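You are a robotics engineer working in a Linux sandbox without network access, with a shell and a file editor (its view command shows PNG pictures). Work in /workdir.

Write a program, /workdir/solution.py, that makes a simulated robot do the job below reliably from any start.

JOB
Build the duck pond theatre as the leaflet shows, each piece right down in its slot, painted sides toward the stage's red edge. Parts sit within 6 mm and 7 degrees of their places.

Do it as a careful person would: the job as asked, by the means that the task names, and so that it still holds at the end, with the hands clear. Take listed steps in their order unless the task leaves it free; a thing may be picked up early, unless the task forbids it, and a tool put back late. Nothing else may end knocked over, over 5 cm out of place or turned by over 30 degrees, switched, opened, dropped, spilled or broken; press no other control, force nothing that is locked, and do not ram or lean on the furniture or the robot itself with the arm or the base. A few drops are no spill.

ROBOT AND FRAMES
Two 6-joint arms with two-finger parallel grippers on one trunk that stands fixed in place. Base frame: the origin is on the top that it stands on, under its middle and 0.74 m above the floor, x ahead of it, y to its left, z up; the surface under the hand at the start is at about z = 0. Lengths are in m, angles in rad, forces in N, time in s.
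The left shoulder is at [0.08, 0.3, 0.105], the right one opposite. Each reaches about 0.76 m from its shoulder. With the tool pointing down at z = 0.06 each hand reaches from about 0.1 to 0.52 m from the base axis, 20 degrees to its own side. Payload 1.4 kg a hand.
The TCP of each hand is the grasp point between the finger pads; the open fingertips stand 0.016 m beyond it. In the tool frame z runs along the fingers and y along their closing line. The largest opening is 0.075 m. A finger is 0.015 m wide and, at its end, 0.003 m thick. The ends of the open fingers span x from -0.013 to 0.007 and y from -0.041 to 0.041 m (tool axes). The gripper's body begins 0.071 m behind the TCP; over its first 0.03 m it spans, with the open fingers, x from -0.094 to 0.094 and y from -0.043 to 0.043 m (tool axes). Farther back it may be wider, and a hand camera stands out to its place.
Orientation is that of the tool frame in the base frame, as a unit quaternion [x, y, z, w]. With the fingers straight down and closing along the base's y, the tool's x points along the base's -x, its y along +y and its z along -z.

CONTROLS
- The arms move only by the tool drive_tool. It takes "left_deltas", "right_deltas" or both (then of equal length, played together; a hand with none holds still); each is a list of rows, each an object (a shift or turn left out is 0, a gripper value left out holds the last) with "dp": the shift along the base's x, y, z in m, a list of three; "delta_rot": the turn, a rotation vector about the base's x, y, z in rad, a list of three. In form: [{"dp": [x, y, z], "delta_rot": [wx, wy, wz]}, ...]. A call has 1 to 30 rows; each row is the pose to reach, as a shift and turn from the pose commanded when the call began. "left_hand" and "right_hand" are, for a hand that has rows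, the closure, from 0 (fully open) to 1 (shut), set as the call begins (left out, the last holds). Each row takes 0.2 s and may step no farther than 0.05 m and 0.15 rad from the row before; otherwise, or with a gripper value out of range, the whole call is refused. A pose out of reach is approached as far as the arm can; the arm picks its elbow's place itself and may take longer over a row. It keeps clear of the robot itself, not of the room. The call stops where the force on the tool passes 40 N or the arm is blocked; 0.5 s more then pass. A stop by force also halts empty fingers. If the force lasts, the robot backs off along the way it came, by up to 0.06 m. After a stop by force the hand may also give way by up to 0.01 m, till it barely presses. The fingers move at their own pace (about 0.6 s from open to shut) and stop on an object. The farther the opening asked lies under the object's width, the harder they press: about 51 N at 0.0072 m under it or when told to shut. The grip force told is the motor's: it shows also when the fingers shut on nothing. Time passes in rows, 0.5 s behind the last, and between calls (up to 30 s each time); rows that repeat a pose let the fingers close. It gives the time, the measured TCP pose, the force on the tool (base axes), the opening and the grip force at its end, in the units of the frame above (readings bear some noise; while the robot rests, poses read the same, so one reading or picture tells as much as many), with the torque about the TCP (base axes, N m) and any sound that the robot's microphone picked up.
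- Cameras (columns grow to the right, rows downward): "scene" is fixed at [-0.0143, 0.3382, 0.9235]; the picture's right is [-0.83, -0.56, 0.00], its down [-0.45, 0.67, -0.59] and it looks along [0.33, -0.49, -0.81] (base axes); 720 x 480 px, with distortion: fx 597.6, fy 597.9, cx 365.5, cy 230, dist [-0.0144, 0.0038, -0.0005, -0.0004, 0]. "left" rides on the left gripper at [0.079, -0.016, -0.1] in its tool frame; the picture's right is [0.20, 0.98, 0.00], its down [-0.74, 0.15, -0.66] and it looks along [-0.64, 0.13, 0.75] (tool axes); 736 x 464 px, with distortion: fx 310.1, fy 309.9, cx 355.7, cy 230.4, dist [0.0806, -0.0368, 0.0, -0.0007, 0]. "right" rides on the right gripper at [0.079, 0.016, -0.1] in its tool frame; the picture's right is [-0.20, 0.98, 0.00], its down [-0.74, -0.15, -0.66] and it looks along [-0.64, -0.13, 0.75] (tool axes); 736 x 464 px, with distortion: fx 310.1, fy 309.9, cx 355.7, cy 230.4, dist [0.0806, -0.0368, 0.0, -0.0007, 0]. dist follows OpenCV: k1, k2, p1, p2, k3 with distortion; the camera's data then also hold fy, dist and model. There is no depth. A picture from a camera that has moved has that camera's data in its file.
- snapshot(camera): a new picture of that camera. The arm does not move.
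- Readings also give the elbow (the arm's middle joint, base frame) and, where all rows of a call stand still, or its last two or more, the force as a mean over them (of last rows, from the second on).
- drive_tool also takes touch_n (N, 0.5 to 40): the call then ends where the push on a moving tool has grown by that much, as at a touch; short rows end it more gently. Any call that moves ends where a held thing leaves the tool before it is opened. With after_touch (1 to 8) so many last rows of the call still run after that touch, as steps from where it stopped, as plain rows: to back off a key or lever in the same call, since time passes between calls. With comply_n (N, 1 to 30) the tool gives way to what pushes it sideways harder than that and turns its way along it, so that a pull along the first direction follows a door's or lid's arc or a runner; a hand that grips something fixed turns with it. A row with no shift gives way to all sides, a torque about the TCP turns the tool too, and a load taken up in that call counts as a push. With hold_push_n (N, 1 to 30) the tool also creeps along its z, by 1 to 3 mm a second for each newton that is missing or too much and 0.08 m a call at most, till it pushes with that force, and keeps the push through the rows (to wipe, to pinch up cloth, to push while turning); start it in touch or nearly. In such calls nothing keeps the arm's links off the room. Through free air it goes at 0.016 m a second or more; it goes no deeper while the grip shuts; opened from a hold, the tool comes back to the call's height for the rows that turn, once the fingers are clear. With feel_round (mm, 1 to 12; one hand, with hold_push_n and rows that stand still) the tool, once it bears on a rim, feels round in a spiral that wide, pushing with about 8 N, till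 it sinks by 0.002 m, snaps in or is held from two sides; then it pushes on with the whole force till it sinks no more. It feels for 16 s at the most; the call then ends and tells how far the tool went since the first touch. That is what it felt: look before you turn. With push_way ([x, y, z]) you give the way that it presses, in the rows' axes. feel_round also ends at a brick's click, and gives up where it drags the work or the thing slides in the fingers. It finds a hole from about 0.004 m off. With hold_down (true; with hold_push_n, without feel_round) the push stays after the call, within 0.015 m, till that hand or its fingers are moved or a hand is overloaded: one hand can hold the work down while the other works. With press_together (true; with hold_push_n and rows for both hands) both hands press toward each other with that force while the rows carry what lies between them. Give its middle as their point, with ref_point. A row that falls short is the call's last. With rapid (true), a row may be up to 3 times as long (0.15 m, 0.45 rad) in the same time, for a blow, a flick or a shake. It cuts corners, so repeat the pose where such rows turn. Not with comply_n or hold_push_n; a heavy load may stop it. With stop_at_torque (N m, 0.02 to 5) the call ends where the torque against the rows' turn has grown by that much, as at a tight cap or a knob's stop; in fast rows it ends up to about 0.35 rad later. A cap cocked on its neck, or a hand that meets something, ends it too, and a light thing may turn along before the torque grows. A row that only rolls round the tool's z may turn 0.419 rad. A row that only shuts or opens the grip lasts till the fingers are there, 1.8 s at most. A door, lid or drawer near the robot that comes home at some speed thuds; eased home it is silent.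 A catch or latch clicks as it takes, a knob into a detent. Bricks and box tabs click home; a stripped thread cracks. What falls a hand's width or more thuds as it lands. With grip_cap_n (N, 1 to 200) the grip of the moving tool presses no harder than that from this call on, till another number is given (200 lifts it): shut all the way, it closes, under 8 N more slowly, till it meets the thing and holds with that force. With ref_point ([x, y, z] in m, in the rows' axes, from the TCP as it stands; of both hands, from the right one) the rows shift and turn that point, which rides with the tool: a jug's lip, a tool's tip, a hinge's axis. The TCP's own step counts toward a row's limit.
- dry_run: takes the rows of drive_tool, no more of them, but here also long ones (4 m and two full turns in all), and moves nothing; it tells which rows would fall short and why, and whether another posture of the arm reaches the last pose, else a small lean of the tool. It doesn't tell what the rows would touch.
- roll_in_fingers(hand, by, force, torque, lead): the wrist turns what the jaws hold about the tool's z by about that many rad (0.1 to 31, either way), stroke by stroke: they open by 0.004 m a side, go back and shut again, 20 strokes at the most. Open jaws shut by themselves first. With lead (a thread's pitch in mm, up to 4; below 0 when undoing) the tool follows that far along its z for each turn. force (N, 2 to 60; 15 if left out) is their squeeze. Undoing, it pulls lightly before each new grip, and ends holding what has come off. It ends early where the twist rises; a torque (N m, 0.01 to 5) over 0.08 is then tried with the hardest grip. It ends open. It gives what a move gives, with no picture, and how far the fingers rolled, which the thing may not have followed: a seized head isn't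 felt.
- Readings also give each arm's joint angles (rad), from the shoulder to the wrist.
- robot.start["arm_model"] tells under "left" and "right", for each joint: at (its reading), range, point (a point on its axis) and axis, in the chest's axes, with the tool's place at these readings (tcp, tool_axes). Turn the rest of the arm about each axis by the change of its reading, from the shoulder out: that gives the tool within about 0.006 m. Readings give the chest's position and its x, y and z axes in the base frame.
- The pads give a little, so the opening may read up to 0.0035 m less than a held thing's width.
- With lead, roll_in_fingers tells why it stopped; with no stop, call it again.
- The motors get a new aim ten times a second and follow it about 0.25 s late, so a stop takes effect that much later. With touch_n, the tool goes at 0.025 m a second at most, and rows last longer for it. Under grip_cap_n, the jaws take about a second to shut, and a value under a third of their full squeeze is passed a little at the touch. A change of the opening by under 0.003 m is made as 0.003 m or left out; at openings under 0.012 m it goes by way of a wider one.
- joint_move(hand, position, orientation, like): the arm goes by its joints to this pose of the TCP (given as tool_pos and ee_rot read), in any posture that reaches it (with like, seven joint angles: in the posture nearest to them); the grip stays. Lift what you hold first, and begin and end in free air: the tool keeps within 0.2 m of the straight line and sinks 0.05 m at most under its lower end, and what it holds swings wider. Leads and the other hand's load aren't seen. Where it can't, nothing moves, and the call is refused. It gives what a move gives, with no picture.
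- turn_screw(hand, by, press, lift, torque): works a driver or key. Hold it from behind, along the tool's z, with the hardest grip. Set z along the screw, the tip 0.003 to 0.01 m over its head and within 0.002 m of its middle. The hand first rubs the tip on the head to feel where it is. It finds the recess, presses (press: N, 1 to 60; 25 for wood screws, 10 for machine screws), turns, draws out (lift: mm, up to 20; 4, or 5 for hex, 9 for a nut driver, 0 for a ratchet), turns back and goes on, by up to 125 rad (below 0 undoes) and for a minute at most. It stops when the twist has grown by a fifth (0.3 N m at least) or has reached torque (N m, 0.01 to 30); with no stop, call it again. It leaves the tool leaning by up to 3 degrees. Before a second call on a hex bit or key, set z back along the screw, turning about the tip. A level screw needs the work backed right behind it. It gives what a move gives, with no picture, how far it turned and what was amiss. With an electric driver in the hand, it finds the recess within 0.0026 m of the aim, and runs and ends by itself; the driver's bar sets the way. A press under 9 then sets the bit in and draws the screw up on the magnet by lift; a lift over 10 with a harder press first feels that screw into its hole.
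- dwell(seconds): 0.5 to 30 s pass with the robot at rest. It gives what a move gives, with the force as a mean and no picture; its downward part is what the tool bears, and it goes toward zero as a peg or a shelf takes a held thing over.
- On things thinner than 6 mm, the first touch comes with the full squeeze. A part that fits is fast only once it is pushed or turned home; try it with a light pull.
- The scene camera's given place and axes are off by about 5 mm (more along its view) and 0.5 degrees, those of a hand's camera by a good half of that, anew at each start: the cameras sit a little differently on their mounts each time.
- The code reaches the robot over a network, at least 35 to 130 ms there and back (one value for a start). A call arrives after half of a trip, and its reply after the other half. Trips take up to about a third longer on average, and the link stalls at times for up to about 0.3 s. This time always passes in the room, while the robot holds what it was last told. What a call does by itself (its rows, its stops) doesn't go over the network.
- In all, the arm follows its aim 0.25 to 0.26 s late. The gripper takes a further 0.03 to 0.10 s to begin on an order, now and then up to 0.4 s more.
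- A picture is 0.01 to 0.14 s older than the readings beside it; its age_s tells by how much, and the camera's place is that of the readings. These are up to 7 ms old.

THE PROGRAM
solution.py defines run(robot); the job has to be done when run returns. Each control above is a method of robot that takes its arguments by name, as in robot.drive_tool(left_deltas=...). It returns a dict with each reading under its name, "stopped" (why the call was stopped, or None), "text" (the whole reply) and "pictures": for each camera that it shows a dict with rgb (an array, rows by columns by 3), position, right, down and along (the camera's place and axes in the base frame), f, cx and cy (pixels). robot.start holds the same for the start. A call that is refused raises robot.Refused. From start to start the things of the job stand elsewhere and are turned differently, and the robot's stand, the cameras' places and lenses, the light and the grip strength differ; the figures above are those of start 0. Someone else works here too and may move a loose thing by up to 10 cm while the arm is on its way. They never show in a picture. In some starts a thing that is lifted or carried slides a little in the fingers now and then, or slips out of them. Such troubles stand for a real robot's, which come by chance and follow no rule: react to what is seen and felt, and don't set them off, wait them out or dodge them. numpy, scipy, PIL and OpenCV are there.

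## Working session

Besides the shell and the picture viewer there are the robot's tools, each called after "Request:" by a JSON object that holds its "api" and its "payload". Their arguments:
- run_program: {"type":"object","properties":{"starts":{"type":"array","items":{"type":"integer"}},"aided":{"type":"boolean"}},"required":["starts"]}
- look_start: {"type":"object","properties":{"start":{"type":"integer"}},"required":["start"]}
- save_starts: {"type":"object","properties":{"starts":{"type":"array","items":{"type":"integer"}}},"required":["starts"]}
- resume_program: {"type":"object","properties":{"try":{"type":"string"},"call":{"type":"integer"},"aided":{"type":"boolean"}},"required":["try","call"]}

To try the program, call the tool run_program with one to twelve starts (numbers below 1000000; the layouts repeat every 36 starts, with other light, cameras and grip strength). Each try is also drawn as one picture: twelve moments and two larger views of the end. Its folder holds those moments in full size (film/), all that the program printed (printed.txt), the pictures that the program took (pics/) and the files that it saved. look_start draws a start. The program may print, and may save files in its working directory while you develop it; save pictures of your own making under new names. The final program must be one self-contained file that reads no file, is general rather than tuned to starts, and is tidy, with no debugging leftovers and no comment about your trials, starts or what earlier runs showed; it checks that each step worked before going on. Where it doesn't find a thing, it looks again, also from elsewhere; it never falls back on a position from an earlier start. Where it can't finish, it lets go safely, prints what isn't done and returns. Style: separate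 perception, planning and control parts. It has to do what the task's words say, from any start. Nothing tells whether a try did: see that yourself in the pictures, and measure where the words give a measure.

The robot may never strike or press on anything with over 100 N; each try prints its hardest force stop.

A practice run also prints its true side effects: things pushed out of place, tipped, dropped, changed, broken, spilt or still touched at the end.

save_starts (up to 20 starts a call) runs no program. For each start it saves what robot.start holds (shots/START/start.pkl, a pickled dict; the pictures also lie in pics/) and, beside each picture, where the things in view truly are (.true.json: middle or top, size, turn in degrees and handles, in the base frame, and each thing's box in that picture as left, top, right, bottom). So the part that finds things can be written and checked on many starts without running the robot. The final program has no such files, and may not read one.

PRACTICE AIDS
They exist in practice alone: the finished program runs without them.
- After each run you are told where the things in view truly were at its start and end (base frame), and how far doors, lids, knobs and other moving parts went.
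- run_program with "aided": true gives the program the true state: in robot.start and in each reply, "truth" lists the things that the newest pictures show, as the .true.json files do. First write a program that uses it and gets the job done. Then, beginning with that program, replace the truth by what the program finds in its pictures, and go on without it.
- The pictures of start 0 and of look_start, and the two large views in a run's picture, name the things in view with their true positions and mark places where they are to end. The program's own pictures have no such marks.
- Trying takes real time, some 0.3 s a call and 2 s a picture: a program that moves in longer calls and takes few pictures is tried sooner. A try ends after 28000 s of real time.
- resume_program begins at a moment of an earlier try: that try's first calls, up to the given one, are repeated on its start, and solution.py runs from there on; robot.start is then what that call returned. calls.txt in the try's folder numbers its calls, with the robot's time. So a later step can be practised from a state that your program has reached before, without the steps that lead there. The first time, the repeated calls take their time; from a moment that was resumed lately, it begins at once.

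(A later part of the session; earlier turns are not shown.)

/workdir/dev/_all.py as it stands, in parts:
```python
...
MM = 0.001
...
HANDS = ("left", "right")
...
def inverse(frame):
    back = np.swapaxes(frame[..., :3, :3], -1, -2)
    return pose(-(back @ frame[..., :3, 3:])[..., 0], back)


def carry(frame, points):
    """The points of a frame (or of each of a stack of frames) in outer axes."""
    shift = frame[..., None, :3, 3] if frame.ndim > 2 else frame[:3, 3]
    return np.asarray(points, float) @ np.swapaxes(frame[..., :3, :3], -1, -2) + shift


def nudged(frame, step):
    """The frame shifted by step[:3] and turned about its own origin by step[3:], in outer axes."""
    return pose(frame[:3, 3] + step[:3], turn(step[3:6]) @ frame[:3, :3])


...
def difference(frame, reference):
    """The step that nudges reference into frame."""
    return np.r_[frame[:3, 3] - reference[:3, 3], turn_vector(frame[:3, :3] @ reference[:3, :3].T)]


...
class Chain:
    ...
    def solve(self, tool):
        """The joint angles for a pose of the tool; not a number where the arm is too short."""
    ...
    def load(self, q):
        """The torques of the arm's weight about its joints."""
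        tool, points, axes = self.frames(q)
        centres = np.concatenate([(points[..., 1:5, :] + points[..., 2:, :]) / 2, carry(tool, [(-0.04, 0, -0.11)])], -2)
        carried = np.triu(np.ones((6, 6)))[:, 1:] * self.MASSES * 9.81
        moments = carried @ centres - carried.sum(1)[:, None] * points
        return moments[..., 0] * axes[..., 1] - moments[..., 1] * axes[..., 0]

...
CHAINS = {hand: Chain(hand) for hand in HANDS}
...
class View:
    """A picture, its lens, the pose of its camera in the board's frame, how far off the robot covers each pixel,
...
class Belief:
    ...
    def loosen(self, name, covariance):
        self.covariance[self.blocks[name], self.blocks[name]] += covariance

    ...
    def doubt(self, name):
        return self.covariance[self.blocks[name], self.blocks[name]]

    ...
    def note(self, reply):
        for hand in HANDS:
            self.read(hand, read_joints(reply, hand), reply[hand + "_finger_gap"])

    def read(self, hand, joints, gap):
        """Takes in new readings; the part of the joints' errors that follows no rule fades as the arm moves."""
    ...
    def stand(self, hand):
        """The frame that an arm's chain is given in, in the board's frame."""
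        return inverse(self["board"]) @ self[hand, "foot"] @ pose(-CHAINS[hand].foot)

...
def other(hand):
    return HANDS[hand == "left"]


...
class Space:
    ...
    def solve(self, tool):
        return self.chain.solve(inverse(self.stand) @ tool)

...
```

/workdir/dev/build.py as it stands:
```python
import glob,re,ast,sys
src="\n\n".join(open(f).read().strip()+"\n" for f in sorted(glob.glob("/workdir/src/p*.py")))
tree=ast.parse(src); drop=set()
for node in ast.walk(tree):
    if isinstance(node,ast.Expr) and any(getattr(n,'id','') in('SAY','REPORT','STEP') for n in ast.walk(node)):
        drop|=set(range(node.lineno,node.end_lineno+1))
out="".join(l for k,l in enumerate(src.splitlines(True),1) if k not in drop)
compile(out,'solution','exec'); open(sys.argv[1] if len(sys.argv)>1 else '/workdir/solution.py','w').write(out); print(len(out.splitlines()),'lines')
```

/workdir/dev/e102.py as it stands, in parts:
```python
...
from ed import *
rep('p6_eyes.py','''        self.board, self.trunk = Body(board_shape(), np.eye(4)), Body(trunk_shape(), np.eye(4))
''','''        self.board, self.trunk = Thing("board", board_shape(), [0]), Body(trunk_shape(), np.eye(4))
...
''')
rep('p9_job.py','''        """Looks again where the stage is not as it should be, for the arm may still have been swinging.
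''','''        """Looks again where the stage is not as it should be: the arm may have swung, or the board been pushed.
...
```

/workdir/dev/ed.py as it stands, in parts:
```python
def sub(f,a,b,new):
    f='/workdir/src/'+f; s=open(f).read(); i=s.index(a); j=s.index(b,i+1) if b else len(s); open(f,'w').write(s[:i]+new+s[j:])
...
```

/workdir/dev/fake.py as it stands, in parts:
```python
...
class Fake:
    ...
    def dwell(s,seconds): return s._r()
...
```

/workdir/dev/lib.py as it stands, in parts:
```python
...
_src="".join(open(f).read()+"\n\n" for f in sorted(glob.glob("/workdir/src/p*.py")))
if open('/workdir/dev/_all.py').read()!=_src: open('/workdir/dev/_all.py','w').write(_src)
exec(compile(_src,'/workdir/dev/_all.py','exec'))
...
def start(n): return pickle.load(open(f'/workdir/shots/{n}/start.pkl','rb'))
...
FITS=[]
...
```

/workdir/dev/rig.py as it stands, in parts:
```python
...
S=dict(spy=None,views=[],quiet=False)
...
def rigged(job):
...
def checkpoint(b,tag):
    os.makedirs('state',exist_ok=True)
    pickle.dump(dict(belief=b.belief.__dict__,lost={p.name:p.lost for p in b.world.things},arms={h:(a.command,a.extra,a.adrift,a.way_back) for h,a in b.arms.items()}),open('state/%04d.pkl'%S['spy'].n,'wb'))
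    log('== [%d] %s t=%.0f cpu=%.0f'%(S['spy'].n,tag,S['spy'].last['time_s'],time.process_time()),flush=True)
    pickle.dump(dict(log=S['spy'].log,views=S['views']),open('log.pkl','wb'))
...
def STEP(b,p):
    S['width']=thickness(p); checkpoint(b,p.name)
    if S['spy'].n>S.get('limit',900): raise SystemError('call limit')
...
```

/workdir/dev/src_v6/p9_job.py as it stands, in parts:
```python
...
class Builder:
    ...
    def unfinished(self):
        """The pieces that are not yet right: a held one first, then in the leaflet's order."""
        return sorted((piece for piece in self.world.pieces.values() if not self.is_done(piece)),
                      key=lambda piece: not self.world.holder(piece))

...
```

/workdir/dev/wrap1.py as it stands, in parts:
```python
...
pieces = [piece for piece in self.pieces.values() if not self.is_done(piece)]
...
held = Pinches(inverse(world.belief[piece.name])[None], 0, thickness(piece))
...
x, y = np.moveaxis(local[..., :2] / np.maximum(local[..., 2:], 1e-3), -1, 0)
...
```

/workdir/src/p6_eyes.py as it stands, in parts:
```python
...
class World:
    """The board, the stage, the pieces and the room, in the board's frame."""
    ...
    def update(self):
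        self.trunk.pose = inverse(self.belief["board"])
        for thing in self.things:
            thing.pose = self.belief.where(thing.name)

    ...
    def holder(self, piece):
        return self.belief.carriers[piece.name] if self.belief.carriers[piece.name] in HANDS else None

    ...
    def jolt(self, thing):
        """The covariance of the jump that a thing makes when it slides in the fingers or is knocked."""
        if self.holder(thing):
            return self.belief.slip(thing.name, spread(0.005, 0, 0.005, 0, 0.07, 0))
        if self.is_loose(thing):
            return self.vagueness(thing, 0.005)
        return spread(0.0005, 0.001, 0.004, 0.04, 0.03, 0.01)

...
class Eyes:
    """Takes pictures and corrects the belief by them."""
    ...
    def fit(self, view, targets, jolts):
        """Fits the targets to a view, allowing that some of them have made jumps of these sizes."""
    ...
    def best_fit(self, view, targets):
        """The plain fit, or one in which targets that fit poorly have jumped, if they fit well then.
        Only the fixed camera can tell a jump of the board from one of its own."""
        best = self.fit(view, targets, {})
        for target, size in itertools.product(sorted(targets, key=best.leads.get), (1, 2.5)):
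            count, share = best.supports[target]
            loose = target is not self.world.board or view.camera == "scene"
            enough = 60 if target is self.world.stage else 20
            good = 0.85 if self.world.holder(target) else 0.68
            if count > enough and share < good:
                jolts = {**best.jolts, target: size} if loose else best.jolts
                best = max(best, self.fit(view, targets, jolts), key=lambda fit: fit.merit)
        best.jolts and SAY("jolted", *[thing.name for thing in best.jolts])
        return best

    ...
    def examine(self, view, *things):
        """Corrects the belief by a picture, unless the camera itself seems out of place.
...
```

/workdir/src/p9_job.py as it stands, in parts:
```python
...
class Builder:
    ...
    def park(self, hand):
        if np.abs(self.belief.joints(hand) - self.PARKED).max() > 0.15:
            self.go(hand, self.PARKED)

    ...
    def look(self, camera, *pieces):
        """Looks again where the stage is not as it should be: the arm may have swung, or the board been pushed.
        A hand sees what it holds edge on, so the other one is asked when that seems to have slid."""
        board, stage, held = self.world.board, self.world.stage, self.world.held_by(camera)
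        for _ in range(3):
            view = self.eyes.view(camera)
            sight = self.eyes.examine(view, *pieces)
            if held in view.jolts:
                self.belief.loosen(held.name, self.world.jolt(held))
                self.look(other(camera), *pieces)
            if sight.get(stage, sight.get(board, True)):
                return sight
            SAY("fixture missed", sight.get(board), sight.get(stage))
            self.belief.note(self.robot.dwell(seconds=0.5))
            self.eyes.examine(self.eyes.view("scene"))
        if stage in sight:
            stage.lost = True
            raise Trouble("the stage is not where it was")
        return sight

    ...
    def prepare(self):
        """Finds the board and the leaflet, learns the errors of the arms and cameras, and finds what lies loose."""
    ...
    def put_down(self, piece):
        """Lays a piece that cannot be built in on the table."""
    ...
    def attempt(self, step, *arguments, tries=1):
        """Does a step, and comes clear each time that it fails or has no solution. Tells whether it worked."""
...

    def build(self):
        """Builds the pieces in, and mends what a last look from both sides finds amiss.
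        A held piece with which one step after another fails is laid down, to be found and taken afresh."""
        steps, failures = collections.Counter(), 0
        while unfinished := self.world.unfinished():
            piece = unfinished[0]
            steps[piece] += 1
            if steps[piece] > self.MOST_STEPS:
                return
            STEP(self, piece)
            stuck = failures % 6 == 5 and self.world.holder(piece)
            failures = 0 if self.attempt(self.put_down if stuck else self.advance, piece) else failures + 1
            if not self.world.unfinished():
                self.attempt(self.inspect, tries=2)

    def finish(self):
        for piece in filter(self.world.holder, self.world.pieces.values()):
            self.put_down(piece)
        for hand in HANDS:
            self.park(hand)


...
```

```bash
cd /workdir && cat > dev/e103.py <<'E'
import sys; sys.path.insert(0,'/workdir/dev')
from ed import *
sub('p9_job.py','''        for _ in range(3):
            view = self.eyes.view(camera)''','''        if stage in sight:
            stage.lost''','''        for again in range(3):
            if again:
                self.belief.note(self.robot.dwell(seconds=0.5))
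                self.eyes.examine(self.eyes.view("scene"))
            view = self.eyes.view(camera)
            sight = self.eyes.examine(view, *pieces)
            if held in view.jolts:
                self.belief.loosen(held.name, self.world.jolt(held))
                self.look(other(camera), *pieces)
            if sight.get(stage, sight.get(board, True)):
                return sight
            SAY("fixture missed", sight.get(board), sight.get(stage))
''')
E
python3 dev/e103.py; cat > dev/t101.py <<'E'
import sys; sys.path.insert(0,'/workdir/dev')
import lib,copy
from lib import *
lib.SAY=lambda *a:None
F='/workdir/runs/033_start972010/pics/'
def pic(n):
    f=glob.glob(F+'%03d_*.json'%n)[0]; d=json.load(open(f)); d['rgb']=cv2.imread(f[:-4]+'png')[...,::-1]; return f.split('_')[-1][:-5],d
def joints(h,d): return CHAINS[h].solve(View(d).told@inverse(CHAINS[h].mount))
class R:
    def snapshot(s,camera): return {'pictures':{camera:s.p[camera]}}
r=R(); r.p={}
def fresh():
    w=World(); b=w.belief; b.__dict__.update(pickle.load(open('/workdir/dev/b157.pkl','rb')))
    for h in HANDS: b.read(h,Builder.PARKED,0.014)
    for p in w.pieces.values(): p.lost=True
    return w,b,Eyes(r,w)
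nums=sorted(int(os.path.basename(f).split('_')[0]) for f in glob.glob(F+'*.json'))
for n0 in (380,478,545):
    w,b,e=fresh(); b0=b['board']
    for n in [k for k in nums if k>=n0][:6]:
        c,d=pic(n); r.p[c]=d
        if c!='scene': b.read(other(c),Builder.PARKED,0.014); b.read(c,joints(c,d),0.014)
        del FITS[:]; v=e.view(c); s=e.examine(v)
        print(n,c,list(s.values()),[k.name for k in v.jolts],[['%d/%.2f'%x for x in f.supports.values()] for f in FITS],np.round(difference(b['board'],b0)[[0,1,5]]*1000,1),np.round(np.sqrt(np.diag(b.doubt('board')))[[0,1,5]]*1000,1))
print('false shifts of the belief, on the picture before the push')
rng=np.random.default_rng(0); r.p['scene']=pic(14)[1]
for size in (0,2,3,4,6,10,15,20,30,40):
    out=[]
    for k in range(6):
        w,b,e=fresh(); b0=b['board']; a=rng.uniform(0,6.28)
        b.anchors['board']=nudged(b.anchors['board'],size*MM*np.array([np.cos(a),np.sin(a),0,0,0,rng.normal()]))
        v=e.view('scene'); s=e.examine(v); d=difference(b['board'],b0)
        out.append('%s%s %.1f/%.1f'%(''.join('FT'[x] for x in s.values()),''.join(k.name[0] for k in v.jolts),np.hypot(*d[:2])*1000,d[5]*1000))
    print(size,out)
E
python3 dev/t101.py
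```

```text
380 scene [False, True] ['board'] [['633/0.63', '163/0.14'], ['633/0.63', '114/0.48'], ['631/0.62', '113/0.49'], ['654/0.83', '146/0.33'], ['631/0.62'], ['654/0.84']] [  1.7 -12.8  -8.1] [2.6 2.8 4.9]
382 left [True] [] [['537/0.93', '275/0.45'], ['538/0.93', '275/0.46'], ['538/0.93', '276/0.46']] [  2.3 -12.9  -9.2] [2.5 2.8 4.9]
385 right [True, True] [] [['666/0.89', '274/0.62'], ['666/0.88', '275/0.61'], ['666/0.88', '275/0.61']] [  2.3 -13.   -8.9] [2.5 2.8 4.8]
387 right [True] [] [['371/0.88', '582/0.52'], ['371/0.87', '582/0.52'], ['371/0.87', '582/0.52']] [  2.  -13.2  -8.6] [2.5 2.8 4.8]
390 left [True, True] [] [['639/0.91', '208/0.67'], ['639/0.91', '208/0.67'], ['639/0.91', '206/0.69']] [  2.1 -13.3  -8.7] [2.5 2.8 4.8]
394 right [True, True] [] [['853/0.70', '744/0.61'], ['853/0.71', '747/0.61'], ['853/0.71', '747/0.61']] [  2.  -13.2  -9.1] [2.5 2.8 4.8]
478 scene [True] ['board'] [['632/0.64', '163/0.15'], ['633/0.65', '115/0.47'], ['630/0.64', '114/0.49'], ['653/0.85', '146/0.34']] [  1.7 -12.7  -8.1] [2.6 2.8 4.9]
480 right [False, True] [] [['539/0.64', '917/0.40'], ['538/0.65', '918/0.40'], ['538/0.65', '918/0.40'], ['539/0.64', '917/0.40'], ['539/0.65', '917/0.40'], ['538/0.64'], ['538/0.64'], ['538/0.64']] [  1.5 -13.8  -7.2] [2.6 2.8 4.9]
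482 right [True] [] [['811/0.80', '434/0.53'], ['810/0.80', '434/0.54'], ['810/0.80', '434/0.54']] [  1.3 -13.7  -7.1] [2.5 2.8 4.9]
485 right [True] [] [['146/0.88', '0/0.00']] [  1.2 -13.7  -6.9] [2.5 2.8 4.9]
488 left [False, True] [] [['370/0.83', '871/0.39'], ['370/0.82', '870/0.38'], ['370/0.82', '870/0.38'], ['370/0.85']] [  1.4 -13.9  -7.4] [2.5 2.8 4.8]
493 right [True, True] [] [['405/0.77', '147/0.82']] [  1.9 -13.6  -8.2] [2.5 2.8 4.8]
545 scene [True] ['board'] [['633/0.65', '164/0.16'], ['633/0.65', '115/0.47'], ['631/0.65', '115/0.47'], ['653/0.85', '147/0.35']] [  1.7 -12.7  -8.1] [2.6 2.8 4.9]
547 left [True] [] [['173/0.86', '0/0.00']] [  2.2 -12.9  -8.7] [2.6 2.8 4.9]
550 right [True, True] [] [['630/0.94', '197/0.76']] [  2.  -12.9  -8.5] [2.5 2.8 4.9]
552 right [False, True] [] [['228/0.81', '655/0.42'], ['228/0.80', '654/0.42'], ['228/0.80', '495/0.40'], ['228/0.80']] [  1.9 -13.   -8.1] [2.5 2.8 4.9]
555 left [True, True] [] [['610/0.97', '188/0.83']] [  2.3 -13.2  -9. ] [2.5 2.8 4.8]
558 right [True] [] [['726/0.62', '807/0.52'], ['729/0.62', '809/0.53'], ['729/0.62', '809/0.53'], ['726/0.62', '807/0.52'], ['726/0.62', '807/0.52']] [  2.1 -13.2  -9. ] [2.5 2.8 4.8]
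false shifts of the belief, on the picture before the push
0 ['TT 1.0/3.2', 'TT 1.0/3.2', 'TT 1.0/3.2', 'TT 1.0/3.2', 'TT 1.0/3.2', 'TT 1.0/3.2']
2 ['TT 2.2/2.6', 'TT 1.7/3.0', 'TT 2.3/2.6', 'TT 1.6/3.9', 'TT 1.8/3.1', 'TT 1.0/3.7']
3 ['TT 1.1/4.1', 'TT 3.4/1.5', 'TT 1.7/3.8', 'TT 1.7/3.5', 'TT 2.5/2.9', 'TT 1.0/4.5']
4 ['TT 1.7/4.5', 'TT 2.8/3.1', 'TT 2.3/5.8', 'TT 1.8/5.1', 'TT 2.3/4.0', 'TT 3.0/4.8']
6 ['TT 3.5/3.3', 'TT 5.3/1.2', 'TT 4.6/2.3', 'TT 4.4/4.8', 'TT 3.9/6.1', 'TT 4.9/2.0']
10 ['TT 5.6/2.4', 'TT 7.9/-0.8', 'TT 7.6/3.5', 'TT 7.3/5.5', 'TTsb 0.6/3.6', 'TT 6.3/7.4']
15 ['TTb 0.6/3.8', 'TTb 0.8/3.9', 'TTb 0.9/3.6', 'TTb 1.2/3.6', 'TTb 0.4/3.9', 'TTb 0.6/3.8']
20 ['TTb 0.3/3.7', 'TTb 0.6/3.7', 'TTb 1.5/3.8', 'TTb 1.0/3.8', 'TTb 1.3/3.7', 'TTb 1.7/3.3']
30 ['TTb 1.8/3.9', 'TTb 2.1/3.2', 'TTb 1.2/3.7', 'TTb 0.7/3.7', 'TTb 0.4/3.7', 'TTb 1.1/3.7']
40 ['TTb 1.2/3.7', 'TTb 0.9/3.8', 'TTb 0.9/3.7', 'TTb 0.8/3.7', 'TTb 2.1/3.6', 'TTb 0.2/3.7']
```

```bash
cd /workdir && cat > dev/e104.py <<'E'
import sys; sys.path.insert(0,'/workdir/dev')
from ed import *
sub('p6_eyes.py','''        Only the fixed camera can tell''','''            if count > enough and''','''        Only the fixed camera can tell a jump of the board from one of its own, and it always reckons with one."""
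        board, fixed = self.world.board, view.camera == "scene"
        best = self.fit(view, targets, {board: 0.6} if fixed and board in targets else {})
        for target, size in itertools.product(sorted(targets, key=best.leads.get), (1, 2.5)):
            count, share = best.supports[target]
            loose = fixed or target is not board
            enough = 60 if target is self.world.stage else 20
            good = 0.85 if self.world.holder(target) else 0.68
''')
E
python3 dev/e104.py; cat > dev/t102.py <<'E'
"""scene pictures late in dev runs, with the belief's board falsely shifted"""
import sys; sys.path.insert(0,'/workdir/dev')
import lib,rig
from lib import *
lib.SAY=lambda *a:None; lib.REPORT=lambda *a:None
rng=np.random.default_rng(0)
for f in sorted(glob.glob('/workdir/runs/032*')+glob.glob('/workdir/runs/029*')):
    run,st=int(f.split('/')[-1][:3]),f.split('start')[-1]; d=rig.load(run,st)
    vs=[v for v in d['views'] if v['camera']=='scene']; v=vs[-1]
    if v['n']<20 and rng.random()<0.6: continue
    ns=[int(x[-8:-4]) for x in glob.glob(f+'/state/*')]; cp=max([n for n in ns if n<v['n']] or [min(ns)]); out=[]
    for size in (0,3,5,8,13,25):
        w=World(); s=pickle.load(open(f+'/state/%04d.pkl'%cp,'rb')); b=w.belief; b.__dict__.update(s['belief'])
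        for p in w.things: p.lost=s['lost'][p.name]
        e=Eyes(None,w)
        for h in HANDS: b.read(h,v['readings'][h],v['gaps'][h])
        where=lambda: np.array([carry(b.stand(h),[(0.3,-0.15,0),(0.4,-0.45,0),(0.4,0.1,0)]) for h in HANDS]); t0=where(); a=rng.uniform(0,6.28)
        b.anchors['board']=nudged(b.anchors['board'],size*MM*np.array([np.cos(a),np.sin(a),0,0,0,rng.normal()]))
        pic=dict(v['pic']); pic['rgb']=v['pic']['rgb']; view=View(pic); view.camera,view.jolts='scene',{}
        s=e.examine(view); out.append('%s%s %.1f'%(''.join('FT'[x] for x in s.values()),''.join(k.name[0] for k in view.jolts),np.linalg.norm(where()-t0,axis=2).max()*1000))
    print(st,v['n'],v['sup'][0][0]//1,out)
E
python3 dev/t102.py
```

```text
699990 12 810.0 ['TTb 0.2', 'TTb 0.3', 'TTb 0.5', 'TTb 0.7', 'TTb 0.8', 'TTb 2.0']
699997 13 373.0 ['TTb 0.5', 'TTb 0.2', 'TTb 0.2', 'TTb 1.2', 'TTb 0.8', 'TTb 0.5']
699999 13 785.0 ['TTb 0.0', 'TTb 0.3', 'TTb 0.4', 'TTb 0.6', 'TTb 0.9', 'TTb 1.0']
700010 85 353.0 ['TTb 0.6', 'TTb 1.3', 'TTb 1.0', 'TTb 2.2', 'TTb 2.2', 'TTb 2.4']
936002 13 853.0 ['TTb 0.2', 'TTb 0.1', 'TTb 0.6', 'TTb 0.4', 'TTb 1.4', 'TTb 2.8']
936004 412 1040.0 ['TTb 0.4', 'TTb 0.3', 'TTb 0.2', 'TTb 0.6', 'TTb 1.1', 'TTbs 20.2']
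936009 494 380.0 ['TTb 0.7', 'TTb 0.3', 'TTb 1.6', 'TTb 2.4', 'TTb 4.4', 'TTb 7.7']
936012 13 830.0 ['TTb 0.1', 'TTb 0.3', 'TTb 0.4', 'TTb 0.5', 'TTb 0.8', 'TTb 1.8']
936013 13 259.0 ['TTb 0.2', 'TTb 0.4', 'TTb 0.5', 'TTb 0.7', 'TTb 0.7', 'TTb 1.3']
936021 633 1076.0 ['TTb 1.0', 'TTb 1.3', 'TTb 1.1', 'TTb 1.4', 'TTb 2.1', 'TTb 1.6']
936022 13 447.0 ['TTb 0.0', 'TTb 0.2', 'TTb 0.4', 'TTb 0.5', 'TTb 1.0', 'TTbs 2.6']
936026 12 439.0 ['TTb 0.1', 'TTb 0.4', 'TTb 0.8', 'TTb 1.3', 'TTb 0.9', 'TTb 1.4']
936028 13 802.0 ['TTb 0.1', 'TTb 0.3', 'TTb 0.3', 'TTb 0.3', 'TTb 0.5', 'TTb 2.8']
936034 13 836.0 ['TTb 0.1', 'TTb 0.2', 'TTb 0.3', 'TTb 0.5', 'TTb 0.6', 'TTb 2.1']
936035 13 330.0 ['TTb 0.2', 'TTb 0.4', 'TTb 0.4', 'TTb 0.6', 'TTb 1.5', 'TTb 2.2']
```

```bash
cd /workdir && cat > dev/e105.py <<'E'
import sys; sys.path.insert(0,'/workdir/dev')
from ed import *
sub('p9_job.py','''    def build(self):''','''    def finish(self):''','''    def start_afresh(self, piece):
        """Lays the piece down if it is held, to be found and taken anew; else looks for the whole kit again."""
        if self.world.holder(piece):
            return self.put_down(piece)
        for hand in HANDS:
            self.park(hand)
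        return self.prepare()

    def build(self):
        """Builds the pieces in, and mends what a last look from both sides finds amiss.
        Where one step after another fails, it starts afresh."""
        steps, failures = collections.Counter(), 0
        while unfinished := self.world.unfinished():
            piece = unfinished[0]
            steps[piece] += 1
            if steps[piece] > self.MOST_STEPS:
                return
            STEP(self, piece)
            step = self.start_afresh if failures % 6 == 5 else self.advance
            failures = 0 if self.attempt(step, piece) else failures + 1
            if not self.world.unfinished():
                self.attempt(self.inspect, tries=2)

''')
E
python3 dev/e105.py; cat > dev/sol_push.py <<'E'
import sys; sys.path.insert(0,'/workdir/dev')
from rig import *
class Enough(BaseException): pass
def job(b,spy):
    h=int(spy.start['pictures']['scene']['rgb'].astype(np.int64).sum()); rng=np.random.default_rng(h)
    events={'hill':'shift','cherry tree':'afresh'} if h%2 else {'apple tree':'shift','cherry tree':'afresh'}
    advance=b.advance
    def adv(p):
        ev=events.get(p.name)
        if p.name=='mother duck': raise Enough
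        if ev=='shift' and bool(b.world.holder(p))==(p.name=='hill'):
            a=rng.uniform(0,6.28); d=rng.uniform(6,13)*MM*np.array([0.5*np.cos(a),np.sin(a),0,0,0,rng.normal()])
            b.belief.anchors['board']=nudged(b.belief.anchors['board'],d); b.world.update(); del events[p.name]; lib.print('SHIFT',p.name,spy.n,np.round(d[[0,1,5]]*1000))
        if ev=='afresh':
            del events[p.name]; n=spy.n; b.start_afresh(p); lib.print('AFRESH',n,spy.n); return
        return advance(p)
    b.advance=adv
    try:
        if b.attempt(b.prepare,tries=3): b.build()
    except Enough: pass
    checkpoint(b,'end'); b.attempt(b.finish,tries=3); print('UNFINISHED',[p.name for p in b.world.unfinished()][:2])
S['limit']=520
run=rigged(job)
E
cp dev/sol_push.py solution.py; sed -n 1,40p dev/fake.py | cut -c1-170; timeout 400 python3 dev/fake.py 0 2>&1 | tail -8
```

```text
"""kinematic stand-in used only to shake out code errors"""
import rig; from rig import *
class Fake:
    class Refused(Exception): pass
    def __init__(s,n):
        s.start=start(n); s.r=dict(s.start); s.c={h:pose(s.r[h+'_tool_pos'],Rotation.from_quat(s.r[h+'_ee_rot']).as_matrix()) for h in HANDS}; s.w=None; s.rows=0
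    def _follow(s,h,tool):
        if not hasattr(s,'q'): s.q={k:CHAINS[k].solve(s.c[k]) for k in HANDS}; s.rng=np.random.default_rng(0)
        c=CHAINS[h].solve(tool)-Arm.BIAS; f=Arm.LEAD+Arm.LEAD_PER_LOAD*np.abs(CHAINS[h].load(c)); d=c-s.q[h]
        s.q[h]=np.where(np.abs(d)>f*1.05,c-np.sign(d)*f*(1+s.rng.normal(0,0.1,6)),s.q[h])
    def _r(s):
        for h in HANDS:
            s._follow(h,s.c[h]); t=CHAINS[h].tool(s.q[h])
            s.r[h+'_tool_pos']=t[:3,3]; s.r[h+'_ee_rot']=Rotation.from_matrix(t[:3,:3]).as_quat(); s.r[h+'_joint angles']=np.insert(s.q[h],2,0)
        return dict(s.r)
    def joint_move(s,hand,position,orientation,like): s.c[hand]=pose(position,Rotation.from_quat(orientation).as_matrix()); return s._r()
    def drive_tool(s,**kw):
        for h in HANDS:
            if h+'_deltas' in kw:
                R=np.array([[0]*6]+[r['dp']+r['delta_rot'] for r in kw[h+'_deltas']]); s.rows+=len(R)-1
                for a,b in zip(R,R[1:]): assert np.linalg.norm((a-b)[:3])<.05 and np.linalg.norm(turn_vector(turn(a[3:])@turn(b[3:]).T))<.15,(a,b)
                for r in R[1:]: s._follow(h,nudged(s.c[h],r))
                s.c[h]=nudged(s.c[h],R[-1])
            if h+'_hand' in kw: s.r[h+'_finger_gap']=.075*(1-kw[h+'_hand']) or S.get('width',.004)-.0008
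        return s._r()
    def snapshot(s,camera): return s.start
    def dwell(s,seconds): return s._r()
if __name__=='__main__':
    lib.Eyes.examine=lambda s,c,*a: s.world.update() or dict.fromkeys([s.world.board,s.world.stage,*a],True); lib.Eyes.calibrate_mount=lambda s,h: True; lib.Eyes.find=lam
    os.chdir('/tmp'); sys.path.insert(0,'/workdir'); import solution; f=Fake(int(sys.argv[1])); solution.run(f); print('rows',f.rows)
SHIFT hill 103 [  1. -10.  14.]
AFRESH 156 181
UNFINISHED ['mother duck', 'first duckling']
calls 245 real 62 in calls 1 cpu 62 MB 204
rows 1858
```

Request:
{"api": "run_program", "payload": {"starts": [954010,954046,954025,954009,954028,954021]}}

```text
start 954010: the program ran to its end; ended at 785 s after 313 calls; force stops 0; side effects: none; picture: runs/034_start954010/film.png
truly, at the start (base frame, m): sky flat middle [0.509, 0.157, 0.088], turned -90.0 degrees; hill flat middle [0.509, -0.377, 0.056], turned -90.0 degrees; apple tree middle [0.439, 0.212, 0.073], turned -90.0 degrees; cherry tree middle [0.439, 0.102, 0.073], turned -90.0 degrees; long wave strip middle [0.439, -0.377, 0.032], turned -90.0 degrees; mother duck middle [0.369, 0.211, 0.046], turned -90.0 degrees; duckling middle [0.369, 0.096, 0.034], turned -90.0 degrees; duckling middle [0.369, -0.314, 0.034], turned -90.0 degrees; short wave strip middle [0.304, 0.157, 0.026], turned -90.0 degrees; reed clump middle [0.369, -0.385, 0.046], turned -90.0 degrees; reed clump middle [0.369, -0.45, 0.046], turned -90.0 degrees; card sun middle [0.246, 0.157, 0.059], turned -90.0 degrees; curtain pillar middle [0.304, -0.332, 0.087], turned -90.0 degrees; curtain pillar middle [0.304, -0.422, 0.087], turned -90.0 degrees; star arch middle [0.554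, -0.284, 0.01], turned 90.0 degrees; theatre board middle [0.374, -0.11, 0.03], turned -90.0 degrees
truly, at the end (base frame, m): sky flat middle [0.409, -0.11, 0.093], turned -90.0 degrees; hill flat middle [0.381, -0.11, 0.061], turned -90.0 degrees; apple tree middle [0.353, -0.044, 0.078], turned -90.0 degrees; cherry tree middle [0.353, -0.176, 0.078], turned -90.0 degrees; long wave strip middle [0.325, -0.11, 0.037], turned -90.0 degrees; mother duck middle [0.369, 0.211, 0.046], turned -90.0 degrees; duckling middle [0.369, 0.096, 0.034], turned -90.0 degrees; duckling middle [0.369, -0.314, 0.034], turned -90.0 degrees; short wave strip middle [0.304, 0.157, 0.026], turned -90.0 degrees; reed clump middle [0.369, -0.385, 0.046], turned -90.0 degrees; reed clump middle [0.369, -0.45, 0.046], turned -90.0 degrees; card sun middle [0.409, -0.162, 0.161], turned -91.0 degrees; curtain pillar middle [0.304, -0.332, 0.087], turned -90.0 degrees; curtain pillar middle [0.304, -0.422, 0.087], turned -90.0 degrees; star arch middle [0.554, -0.284, 0.01], turned 90.0 degrees
SHIFT hill 136 [-5.  4. 17.]
AFRESH 215 242
UNFINISHED ['mother duck', 'first duckling']
calls 313 real 1113 in calls 877 cpu 180 MB 412

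start 954046: the program ran to its end; ended at 714 s after 296 calls; force stops 0; side effects: none; picture: runs/034_start954046/film.png
truly, at the start (base frame, m): sky flat middle [0.509, 0.157, 0.088], turned -90.0 degrees; hill flat middle [0.509, -0.377, 0.056], turned -90.0 degrees; apple tree middle [0.439, 0.212, 0.073], turned -90.0 degrees; cherry tree middle [0.439, 0.102, 0.073], turned -90.0 degrees; long wave strip middle [0.439, -0.377, 0.032], turned -90.0 degrees; mother duck middle [0.369, 0.211, 0.046], turned -90.0 degrees; duckling middle [0.369, 0.096, 0.034], turned -90.0 degrees; duckling middle [0.369, -0.314, 0.034], turned -90.0 degrees; short wave strip middle [0.304, 0.157, 0.026], turned -90.0 degrees; reed clump middle [0.369, -0.385, 0.046], turned -90.0 degrees; reed clump middle [0.369, -0.45, 0.046], turned -90.0 degrees; card sun middle [0.246, 0.157, 0.059], turned -90.0 degrees; curtain pillar middle [0.304, -0.332, 0.087], turned -90.0 degrees; curtain pillar middle [0.304, -0.422, 0.087], turned -90.0 degrees; star arch middle [0.554, -0.284, 0.01], turned 90.0 degrees; theatre board middle [0.374, -0.11, 0.03], turned -90.0 degrees
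truly, at the end (base frame, m): sky flat middle [0.409, -0.109, 0.093], turned -90.0 degrees; hill flat middle [0.381, -0.11, 0.061], turned -90.0 degrees; apple tree middle [0.353, -0.044, 0.078], turned -90.0 degrees; cherry tree middle [0.353, -0.176, 0.078], turned -90.0 degrees; long wave strip middle [0.325, -0.11, 0.037], turned -90.0 degrees; mother duck middle [0.369, 0.211, 0.046], turned -90.0 degrees; duckling middle [0.369, 0.096, 0.034], turned -90.0 degrees; duckling middle [0.369, -0.314, 0.034], turned -90.0 degrees; short wave strip middle [0.304, 0.157, 0.026], turned -90.0 degrees; reed clump middle [0.369, -0.385, 0.046], turned -90.0 degrees; reed clump middle [0.369, -0.45, 0.046], turned -90.0 degrees; card sun middle [0.409, -0.161, 0.161], turned -90.0 degrees; curtain pillar middle [0.304, -0.332, 0.087], turned -90.0 degrees; curtain pillar middle [0.304, -0.422, 0.087], turned -90.0 degrees; star arch middle [0.554, -0.284, 0.01], turned 90.0 degrees
SHIFT hill 131 [-3. -6. -3.]
AFRESH 203 230
UNFINISHED ['mother duck', 'first duckling']
calls 296 real 1005 in calls 793 cpu 155 MB 397

start 954025: the program ran to its end; ended at 696 s after 294 calls; force stops 0; side effects: none; picture: runs/034_start954025/film.png
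truly, at the start (base frame, m): sky flat middle [0.509, 0.157, 0.088], turned -90.0 degrees; hill flat middle [0.509, -0.377, 0.056], turned -90.0 degrees; apple tree middle [0.439, 0.212, 0.073], turned -90.0 degrees; cherry tree middle [0.439, 0.102, 0.073], turned -90.0 degrees; long wave strip middle [0.439, -0.377, 0.032], turned -90.0 degrees; mother duck middle [0.369, 0.211, 0.046], turned -90.0 degrees; duckling middle [0.369, 0.096, 0.034], turned -90.0 degrees; duckling middle [0.369, -0.314, 0.034], turned -90.0 degrees; short wave strip middle [0.304, 0.157, 0.026], turned -90.0 degrees; reed clump middle [0.369, -0.385, 0.046], turned -90.0 degrees; reed clump middle [0.369, -0.45, 0.046], turned -90.0 degrees; card sun middle [0.246, 0.157, 0.059], turned -90.0 degrees; curtain pillar middle [0.304, -0.332, 0.087], turned -90.0 degrees; curtain pillar middle [0.304, -0.422, 0.087], turned -90.0 degrees; star arch middle [0.489, -0.11, 0.029], turned -90.0 degrees; theatre board middle [0.374, -0.11, 0.03], turned -90.0 degrees
truly, at the end (base frame, m): sky flat middle [0.409, -0.111, 0.093], turned -90.0 degrees; hill flat middle [0.381, -0.11, 0.061], turned -90.0 degrees; apple tree middle [0.355, -0.044, 0.078], turned -90.0 degrees; cherry tree middle [0.353, -0.177, 0.078], turned -90.0 degrees; long wave strip middle [0.325, -0.109, 0.037], turned -90.0 degrees; mother duck middle [0.369, 0.211, 0.046], turned -90.0 degrees; duckling middle [0.369, 0.096, 0.034], turned -90.0 degrees; duckling middle [0.369, -0.314, 0.034], turned -90.0 degrees; short wave strip middle [0.304, 0.157, 0.026], turned -90.0 degrees; reed clump middle [0.369, -0.385, 0.046], turned -90.0 degrees; reed clump middle [0.369, -0.45, 0.046], turned -90.0 degrees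; card sun middle [0.409, -0.163, 0.161], turned -90.0 degrees; curtain pillar middle [0.304, -0.332, 0.087], turned -90.0 degrees; curtain pillar middle [0.304, -0.422, 0.087], turned -90.0 degrees; star arch middle [0.489, -0.11, 0.029], turned -90.0 degrees
SHIFT apple tree 162 [-3.  1.  3.]
AFRESH 201 228
UNFINISHED ['mother duck', 'first duckling']
calls 294 real 939 in calls 747 cpu 142 MB 390

start 954009: the program ran to its end; ended at 709 s after 290 calls; force stops 0; side effects: none; picture: runs/034_start954009/film.png
truly, at the start (base frame, m): sky flat middle [0.459, 0.207, 0.088], turned -90.0 degrees; hill flat middle [0.459, -0.327, 0.056], turned -90.0 degrees; apple tree middle [0.389, 0.262, 0.073], turned -90.0 degrees; cherry tree middle [0.389, 0.152, 0.073], turned -90.0 degrees; long wave strip middle [0.389, -0.327, 0.032], turned -90.0 degrees; mother duck middle [0.319, 0.261, 0.046], turned -90.0 degrees; duckling middle [0.319, 0.146, 0.034], turned -90.0 degrees; duckling middle [0.319, -0.264, 0.034], turned -90.0 degrees; short wave strip middle [0.254, 0.207, 0.026], turned -90.0 degrees; reed clump middle [0.319, -0.335, 0.046], turned -90.0 degrees; reed clump middle [0.319, -0.4, 0.046], turned -90.0 degrees; card sun middle [0.196, 0.207, 0.059], turned -90.0 degrees; curtain pillar middle [0.254, -0.281, 0.087], turned -90.0 degrees; curtain pillar middle [0.254, -0.372, 0.087], turned -90.0 degrees; star arch middle [0.439, -0.06, 0.029], turned -90.0 degrees; theatre board middle [0.324, -0.06, 0.03], turned -90.0 degrees
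truly, at the end (base frame, m): sky flat middle [0.359, -0.06, 0.093], turned -90.0 degrees; hill flat middle [0.331, -0.06, 0.061], turned -90.0 degrees; apple tree middle [0.303, 0.006, 0.078], turned -90.0 degrees; cherry tree middle [0.303, -0.126, 0.078], turned -90.0 degrees; long wave strip middle [0.275, -0.059, 0.037], turned -90.0 degrees; mother duck middle [0.319, 0.261, 0.046], turned -90.0 degrees; duckling middle [0.319, 0.146, 0.034], turned -90.0 degrees; duckling middle [0.319, -0.264, 0.034], turned -90.0 degrees; short wave strip middle [0.254, 0.207, 0.026], turned -90.0 degrees; reed clump middle [0.319, -0.335, 0.046], turned -90.0 degrees; reed clump middle [0.319, -0.4, 0.046], turned -90.0 degrees; card sun middle [0.359, -0.112, 0.161], turned -90.0 degrees; curtain pillar middle [0.254, -0.281, 0.087], turned -90.0 degrees; curtain pillar middle [0.254, -0.372, 0.087], turned -90.0 degrees; star arch middle [0.439, -0.06, 0.029], turned -90.0 degrees
SHIFT apple tree 160 [ -6.  -3. -11.]
AFRESH 190 217
UNFINISHED ['mother duck', 'first duckling']
calls 290 real 987 in calls 784 cpu 148 MB 395

start 954028: the program ran to its end; ended at 706 s after 286 calls; force stops 0; side effects: none; picture: runs/034_start954028/film.png
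truly, at the start (base frame, m): sky flat middle [0.459, 0.057, 0.088], turned -90.0 degrees; hill flat middle [0.459, -0.477, 0.056], turned -90.0 degrees; apple tree middle [0.389, 0.112, 0.073], turned -90.0 degrees; cherry tree middle [0.389, 0.002, 0.073], turned -90.0 degrees; long wave strip middle [0.389, -0.477, 0.032], turned -90.0 degrees; mother duck middle [0.319, 0.111, 0.046], turned -90.0 degrees; duckling middle [0.319, -0.004, 0.034], turned -90.0 degrees; duckling middle [0.319, -0.414, 0.034], turned -90.0 degrees; short wave strip middle [0.254, 0.057, 0.026], turned -90.0 degrees; reed clump middle [0.319, -0.485, 0.046], turned -90.0 degrees; reed clump middle [0.319, -0.55, 0.046], turned -90.0 degrees; card sun middle [0.196, 0.057, 0.059], turned -90.0 degrees; curtain pillar middle [0.254, -0.432, 0.087], turned -90.0 degrees; curtain pillar middle [0.254, -0.522, 0.087], turned -90.0 degrees; star arch middle [0.439, -0.21, 0.029], turned -90.0 degrees
truly, at the end (base frame, m): sky flat middle [0.359, -0.211, 0.093], turned -90.0 degrees; hill flat middle [0.331, -0.21, 0.061], turned -90.0 degrees; apple tree middle [0.303, -0.144, 0.078], turned -90.0 degrees; cherry tree middle [0.306, -0.276, 0.078], turned -90.0 degrees; long wave strip middle [0.275, -0.21, 0.037], turned -90.0 degrees; mother duck middle [0.319, 0.111, 0.046], turned -90.0 degrees; duckling middle [0.319, -0.004, 0.034], turned -90.0 degrees; duckling middle [0.319, -0.414, 0.034], turned -90.0 degrees; short wave strip middle [0.254, 0.057, 0.026], turned -90.0 degrees; reed clump middle [0.319, -0.485, 0.046], turned -90.0 degrees; reed clump middle [0.319, -0.55, 0.046], turned -90.0 degrees; card sun middle [0.358, -0.262, 0.161], turned -90.0 degrees;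 curtain pillar middle [0.254, -0.432, 0.087], turned -90.0 degrees; curtain pillar middle [0.254, -0.522, 0.087], turned -90.0 degrees; star arch middle [0.439, -0.21, 0.029], turned -90.0 degrees; cam toy leaflet middle [0.604, 0.71, 0.253], turned -90.0 degrees
SHIFT apple tree 156 [-3. -1. -1.]
AFRESH 192 220
UNFINISHED ['mother duck', 'first duckling']
calls 286 real 996 in calls 768 cpu 168 MB 396

start 954021: the program ran to its end; ended at 767 s after 307 calls; force stops 0; side effects: none; picture: runs/034_start954021/film.png
truly, at the start (base frame, m): sky flat middle [0.509, 0.107, 0.088], turned -90.0 degrees; hill flat middle [0.509, -0.427, 0.056], turned -90.0 degrees; apple tree middle [0.439, 0.162, 0.073], turned -90.0 degrees; cherry tree middle [0.439, 0.052, 0.073], turned -90.0 degrees; long wave strip middle [0.439, -0.427, 0.032], turned -90.0 degrees; mother duck middle [0.369, 0.161, 0.046], turned -90.0 degrees; duckling middle [0.369, 0.046, 0.034], turned -90.0 degrees; duckling middle [0.369, -0.364, 0.034], turned -90.0 degrees; short wave strip middle [0.304, 0.107, 0.026], turned -90.0 degrees; reed clump middle [0.369, -0.435, 0.046], turned -90.0 degrees; reed clump middle [0.369, -0.5, 0.046], turned -90.0 degrees; card sun middle [0.246, 0.107, 0.059], turned -90.0 degrees; curtain pillar middle [0.304, -0.382, 0.087], turned -90.0 degrees; curtain pillar middle [0.304, -0.472, 0.087], turned -90.0 degrees; star arch middle [0.489, -0.16, 0.029], turned -90.0 degrees; theatre stage middle [0.327, -0.16, 0.019], turned -90.0 degrees
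truly, at the end (base frame, m): sky flat middle [0.409, -0.161, 0.093], turned -90.0 degrees; hill flat middle [0.381, -0.16, 0.061], turned -90.0 degrees; apple tree middle [0.353, -0.094, 0.078], turned -90.0 degrees; cherry tree middle [0.353, -0.227, 0.078], turned -90.0 degrees; long wave strip middle [0.325, -0.16, 0.037], turned -90.0 degrees; mother duck middle [0.369, 0.161, 0.046], turned -90.0 degrees; duckling middle [0.369, 0.046, 0.034], turned -90.0 degrees; duckling middle [0.369, -0.364, 0.034], turned -90.0 degrees; short wave strip middle [0.304, 0.107, 0.026], turned -90.0 degrees; reed clump middle [0.369, -0.435, 0.046], turned -90.0 degrees; reed clump middle [0.369, -0.5, 0.046], turned -90.0 degrees; card sun middle [0.409, -0.212, 0.161], turned -90.0 degrees; curtain pillar middle [0.304, -0.382, 0.087], turned -90.0 degrees; curtain pillar middle [0.304, -0.472, 0.087], turned -90.0 degrees; star arch middle [0.489, -0.16, 0.029], turned -90.0 degrees
SHIFT apple tree 171 [  1. -10.   8.]
AFRESH 206 234
UNFINISHED ['mother duck', 'first duckling']
calls 307 real 1011 in calls 803 cpu 156 MB 396
```

```bash
cd /workdir && python3 dev/build.py && for f in runs/034*; do echo $f; awk '/SHIFT/{p=1} /AFRESH|== .* cherry/{p=0} p' $f/full.txt | awk '/look/{ if(!s[$2]++) printf "%s%s %s %s; ",$2,substr($3,1,1),$4,$5; next} /SHIFT|missed|jolted|plunged|failed/{printf "\n  %s\n",substr($0,1,70)}' | cut -c1-420; echo; done
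```

```text
2881 lines
runs/034_start954009

  SHIFT apple tree 160 [ -6.  -3. -11.]
163l board:781/0.91 stage:328/0.82; 166l board:767/0.93 stage:248/0.87; 169l board:818/0.91 stage:325/0.86; 174r board:68/0.97 stage:907/0.86; 175l board:128/1.00 stage:590/0.86; 177r board:68/0.94 stage:899/0.87; 178l board:136/0.54 stage:640/0.87; 
    [179] plunged [0.1 0.2 8.7 0.1 0.2 7.9] 0
181r board:69/0.96 stage:878/0.87; 182l board:110/0.46 stage:711/0.90; 185l board:164/0.82 stage:536/0.85; 186r board:65/1.00 stage:879/0.87; 190r board:437/0.77 stage:644/0.87; 

runs/034_start954010

  SHIFT hill 136 [-5.  4. 17.]
139l board:0/0.00 stage:0/0.00; 140r board:271/0.99 stage:361/0.99; 
    [140] jolted hill
141l board:0/0.00 stage:0/0.00; 144l board:41/0.80 stage:0/0.00; 146l board:21/0.82 stage:0/0.00; 155r board:343/0.97 stage:774/0.94; 156l board:136/0.24 stage:436/0.77; 158r board:316/0.96 stage:685/0.94; 159l board:136/0.35 stage:572/0.77; 161l board:131/0.73 stage:598/0.78; 163l board:132/0.88 stage:609/0.93; 165l board:139/0.87 stage:603/0.93; 167l board:136/0.88 stage:593/0.92; 
    [168] plunged [-0.9  0.2 12.5 -0.9  0.2 11.3] 0
171r board:304/0.97 stage:632/0.98; 172l board:126/0.82 stage:662/0.91; 175l board:130/0.91 stage:583/0.89; 176r board:337/0.96 stage:637/0.97; 179r board:137/0.96 stage:601/0.98; 183l board:750/0.95 stage:295/0.84; 187l board:713/0.95 stage:314/0.88; 190l board:708/0.96 stage:357/0.86; 194r board:82/0.91 stage:920/0.96; 195l board:116/0.68 stage:578/0.91; 197r board:82/0.96 stage:897/0.96; 198l board:94/0.92 stage:5
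    [205] plunged [-0.1  0.1  7.5  0.2  0.1  7.1] 0
207r board:83/0.97 stage:896/0.95; 208l board:60/1.00 stage:588/0.94; 211l board:152/0.59 stage:680/0.91; 212r board:81/0.96 stage:895/0.94; 215r board:312/0.98 stage:654/0.99; 

runs/034_start954021

  SHIFT apple tree 171 [  1. -10.   8.]
176l board:635/0.77 stage:363/0.49; 
    [176] jolted stage
178l board:663/0.71 stage:323/0.92; 
    [178] jolted apple tree
182l board:674/0.81 stage:383/0.89; 186r board:107/0.63 stage:1164/0.81; 187l board:65/0.59 stage:467/0.97; 189r board:108/0.62 stage:1147/0.80; 190l board:36/0.52 stage:512/0.98; 192l board:30/0.52 stage:514/0.97; 194l board:39/0.51 stage:495/0.98; 
    [195] plunged [-0.   0.1  6.6 -0.1  0.2  5.9] 0
197r board:122/0.61 stage:1127/0.81; 198l board:19/0.48 stage:559/0.96; 201l board:96/0.61 stage:452/0.92; 202r board:132/0.61 stage:1125/0.81; 206r board:281/0.83 stage:426/0.98; 

runs/034_start954025

  SHIFT apple tree 162 [-3.  1.  3.]
166l board:733/0.95 stage:283/0.87; 169l board:700/0.95 stage:298/0.88; 173l board:710/0.96 stage:352/0.85; 177r board:333/0.97 stage:1127/0.81; 178l board:140/0.66 stage:579/0.92; 180r board:335/0.96 stage:1092/0.82; 181l board:97/0.90 stage:583/0.93; 183l board:99/0.93 stage:585/0.94; 185l board:107/0.89 stage:590/0.93; 187l board:107/0.90 stage:589/0.93; 189l board:106/0.89 stage:588/0.93; 
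    [190] plunged [-0.1 -0.5  9.6  0.  -0.5  9.2] 0
193r board:328/0.98 stage:1077/0.81; 194l board:50/0.83 stage:600/0.93; 197l board:163/0.79 stage:645/0.93; 198r board:330/0.98 stage:1076/0.81; 201r board:502/0.88 stage:589/0.88; 

runs/034_start954028

  SHIFT apple tree 156 [-3. -1. -1.]
159l board:650/0.91 stage:359/0.90; 162l board:653/0.88 stage:334/0.92; 166l board:640/0.92 stage:381/0.91; 170r board:209/0.97 stage:1065/0.88; 171l board:84/0.85 stage:497/0.93; 173r board:209/0.99 stage:1039/0.88; 174l board:22/0.58 stage:552/0.90; 176l board:34/0.73 stage:529/0.92; 178l board:26/0.64 stage:532/0.92; 180l board:32/0.71 stage:527/0.93; 
    [181] plunged [ 0.1  0.3  6.4 -0.2  0.3  5.8] 0
183r board:202/0.98 stage:1039/0.91; 184l board:18/0.57 stage:576/0.92; 187l board:128/0.59 stage:499/0.87; 188r board:199/0.96 stage:1039/0.88; 192r board:283/0.99 stage:590/0.82; 

runs/034_start954046

  SHIFT hill 131 [-3. -6. -3.]
134l board:0/0.00 stage:0/0.00; 135r board:0/0.00 stage:0/0.00; 137l board:324/0.97 stage:533/0.74; 139l board:333/0.98 stage:487/0.73; 146r board:427/0.82 stage:554/0.76; 147l board:136/0.81 stage:444/0.85; 149r board:411/0.90 stage:449/0.92; 150l board:137/0.83 stage:613/0.94; 152l board:137/0.84 stage:612/0.93; 154l board:135/0.85 stage:615/0.95; 156l board:138/0.83 stage:613/0.94; 
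    [157] plunged [-0.6 -0.2 10.5 -0.5 -0.2  9. ] 0
160r board:349/0.97 stage:425/0.99; 161l board:127/0.82 stage:677/0.93; 164l board:129/0.79 stage:599/0.94; 165r board:440/0.92 stage:431/1.00; 168r board:242/0.68 stage:359/0.98; 172l board:740/0.92 stage:279/0.87; 174l board:692/0.94 stage:304/0.88; 179l board:741/0.93 stage:354/0.84; 183r board:145/0.87 stage:955/0.86; 184l board:146/0.71 stage:568/0.93; 186r board:147/0.95 stage:955/0.85; 187l board:121/0.97 stag
    [192] plunged [0.8 0.2 9.6 0.8 0.2 9.4] 0
195r board:147/0.92 stage:937/0.87; 196l board:81/0.98 stage:576/0.95; 199l board:160/0.85 stage:641/0.92; 200r board:148/0.95 stage:933/0.88; 203r board:261/0.91 stage:459/0.88; 
```

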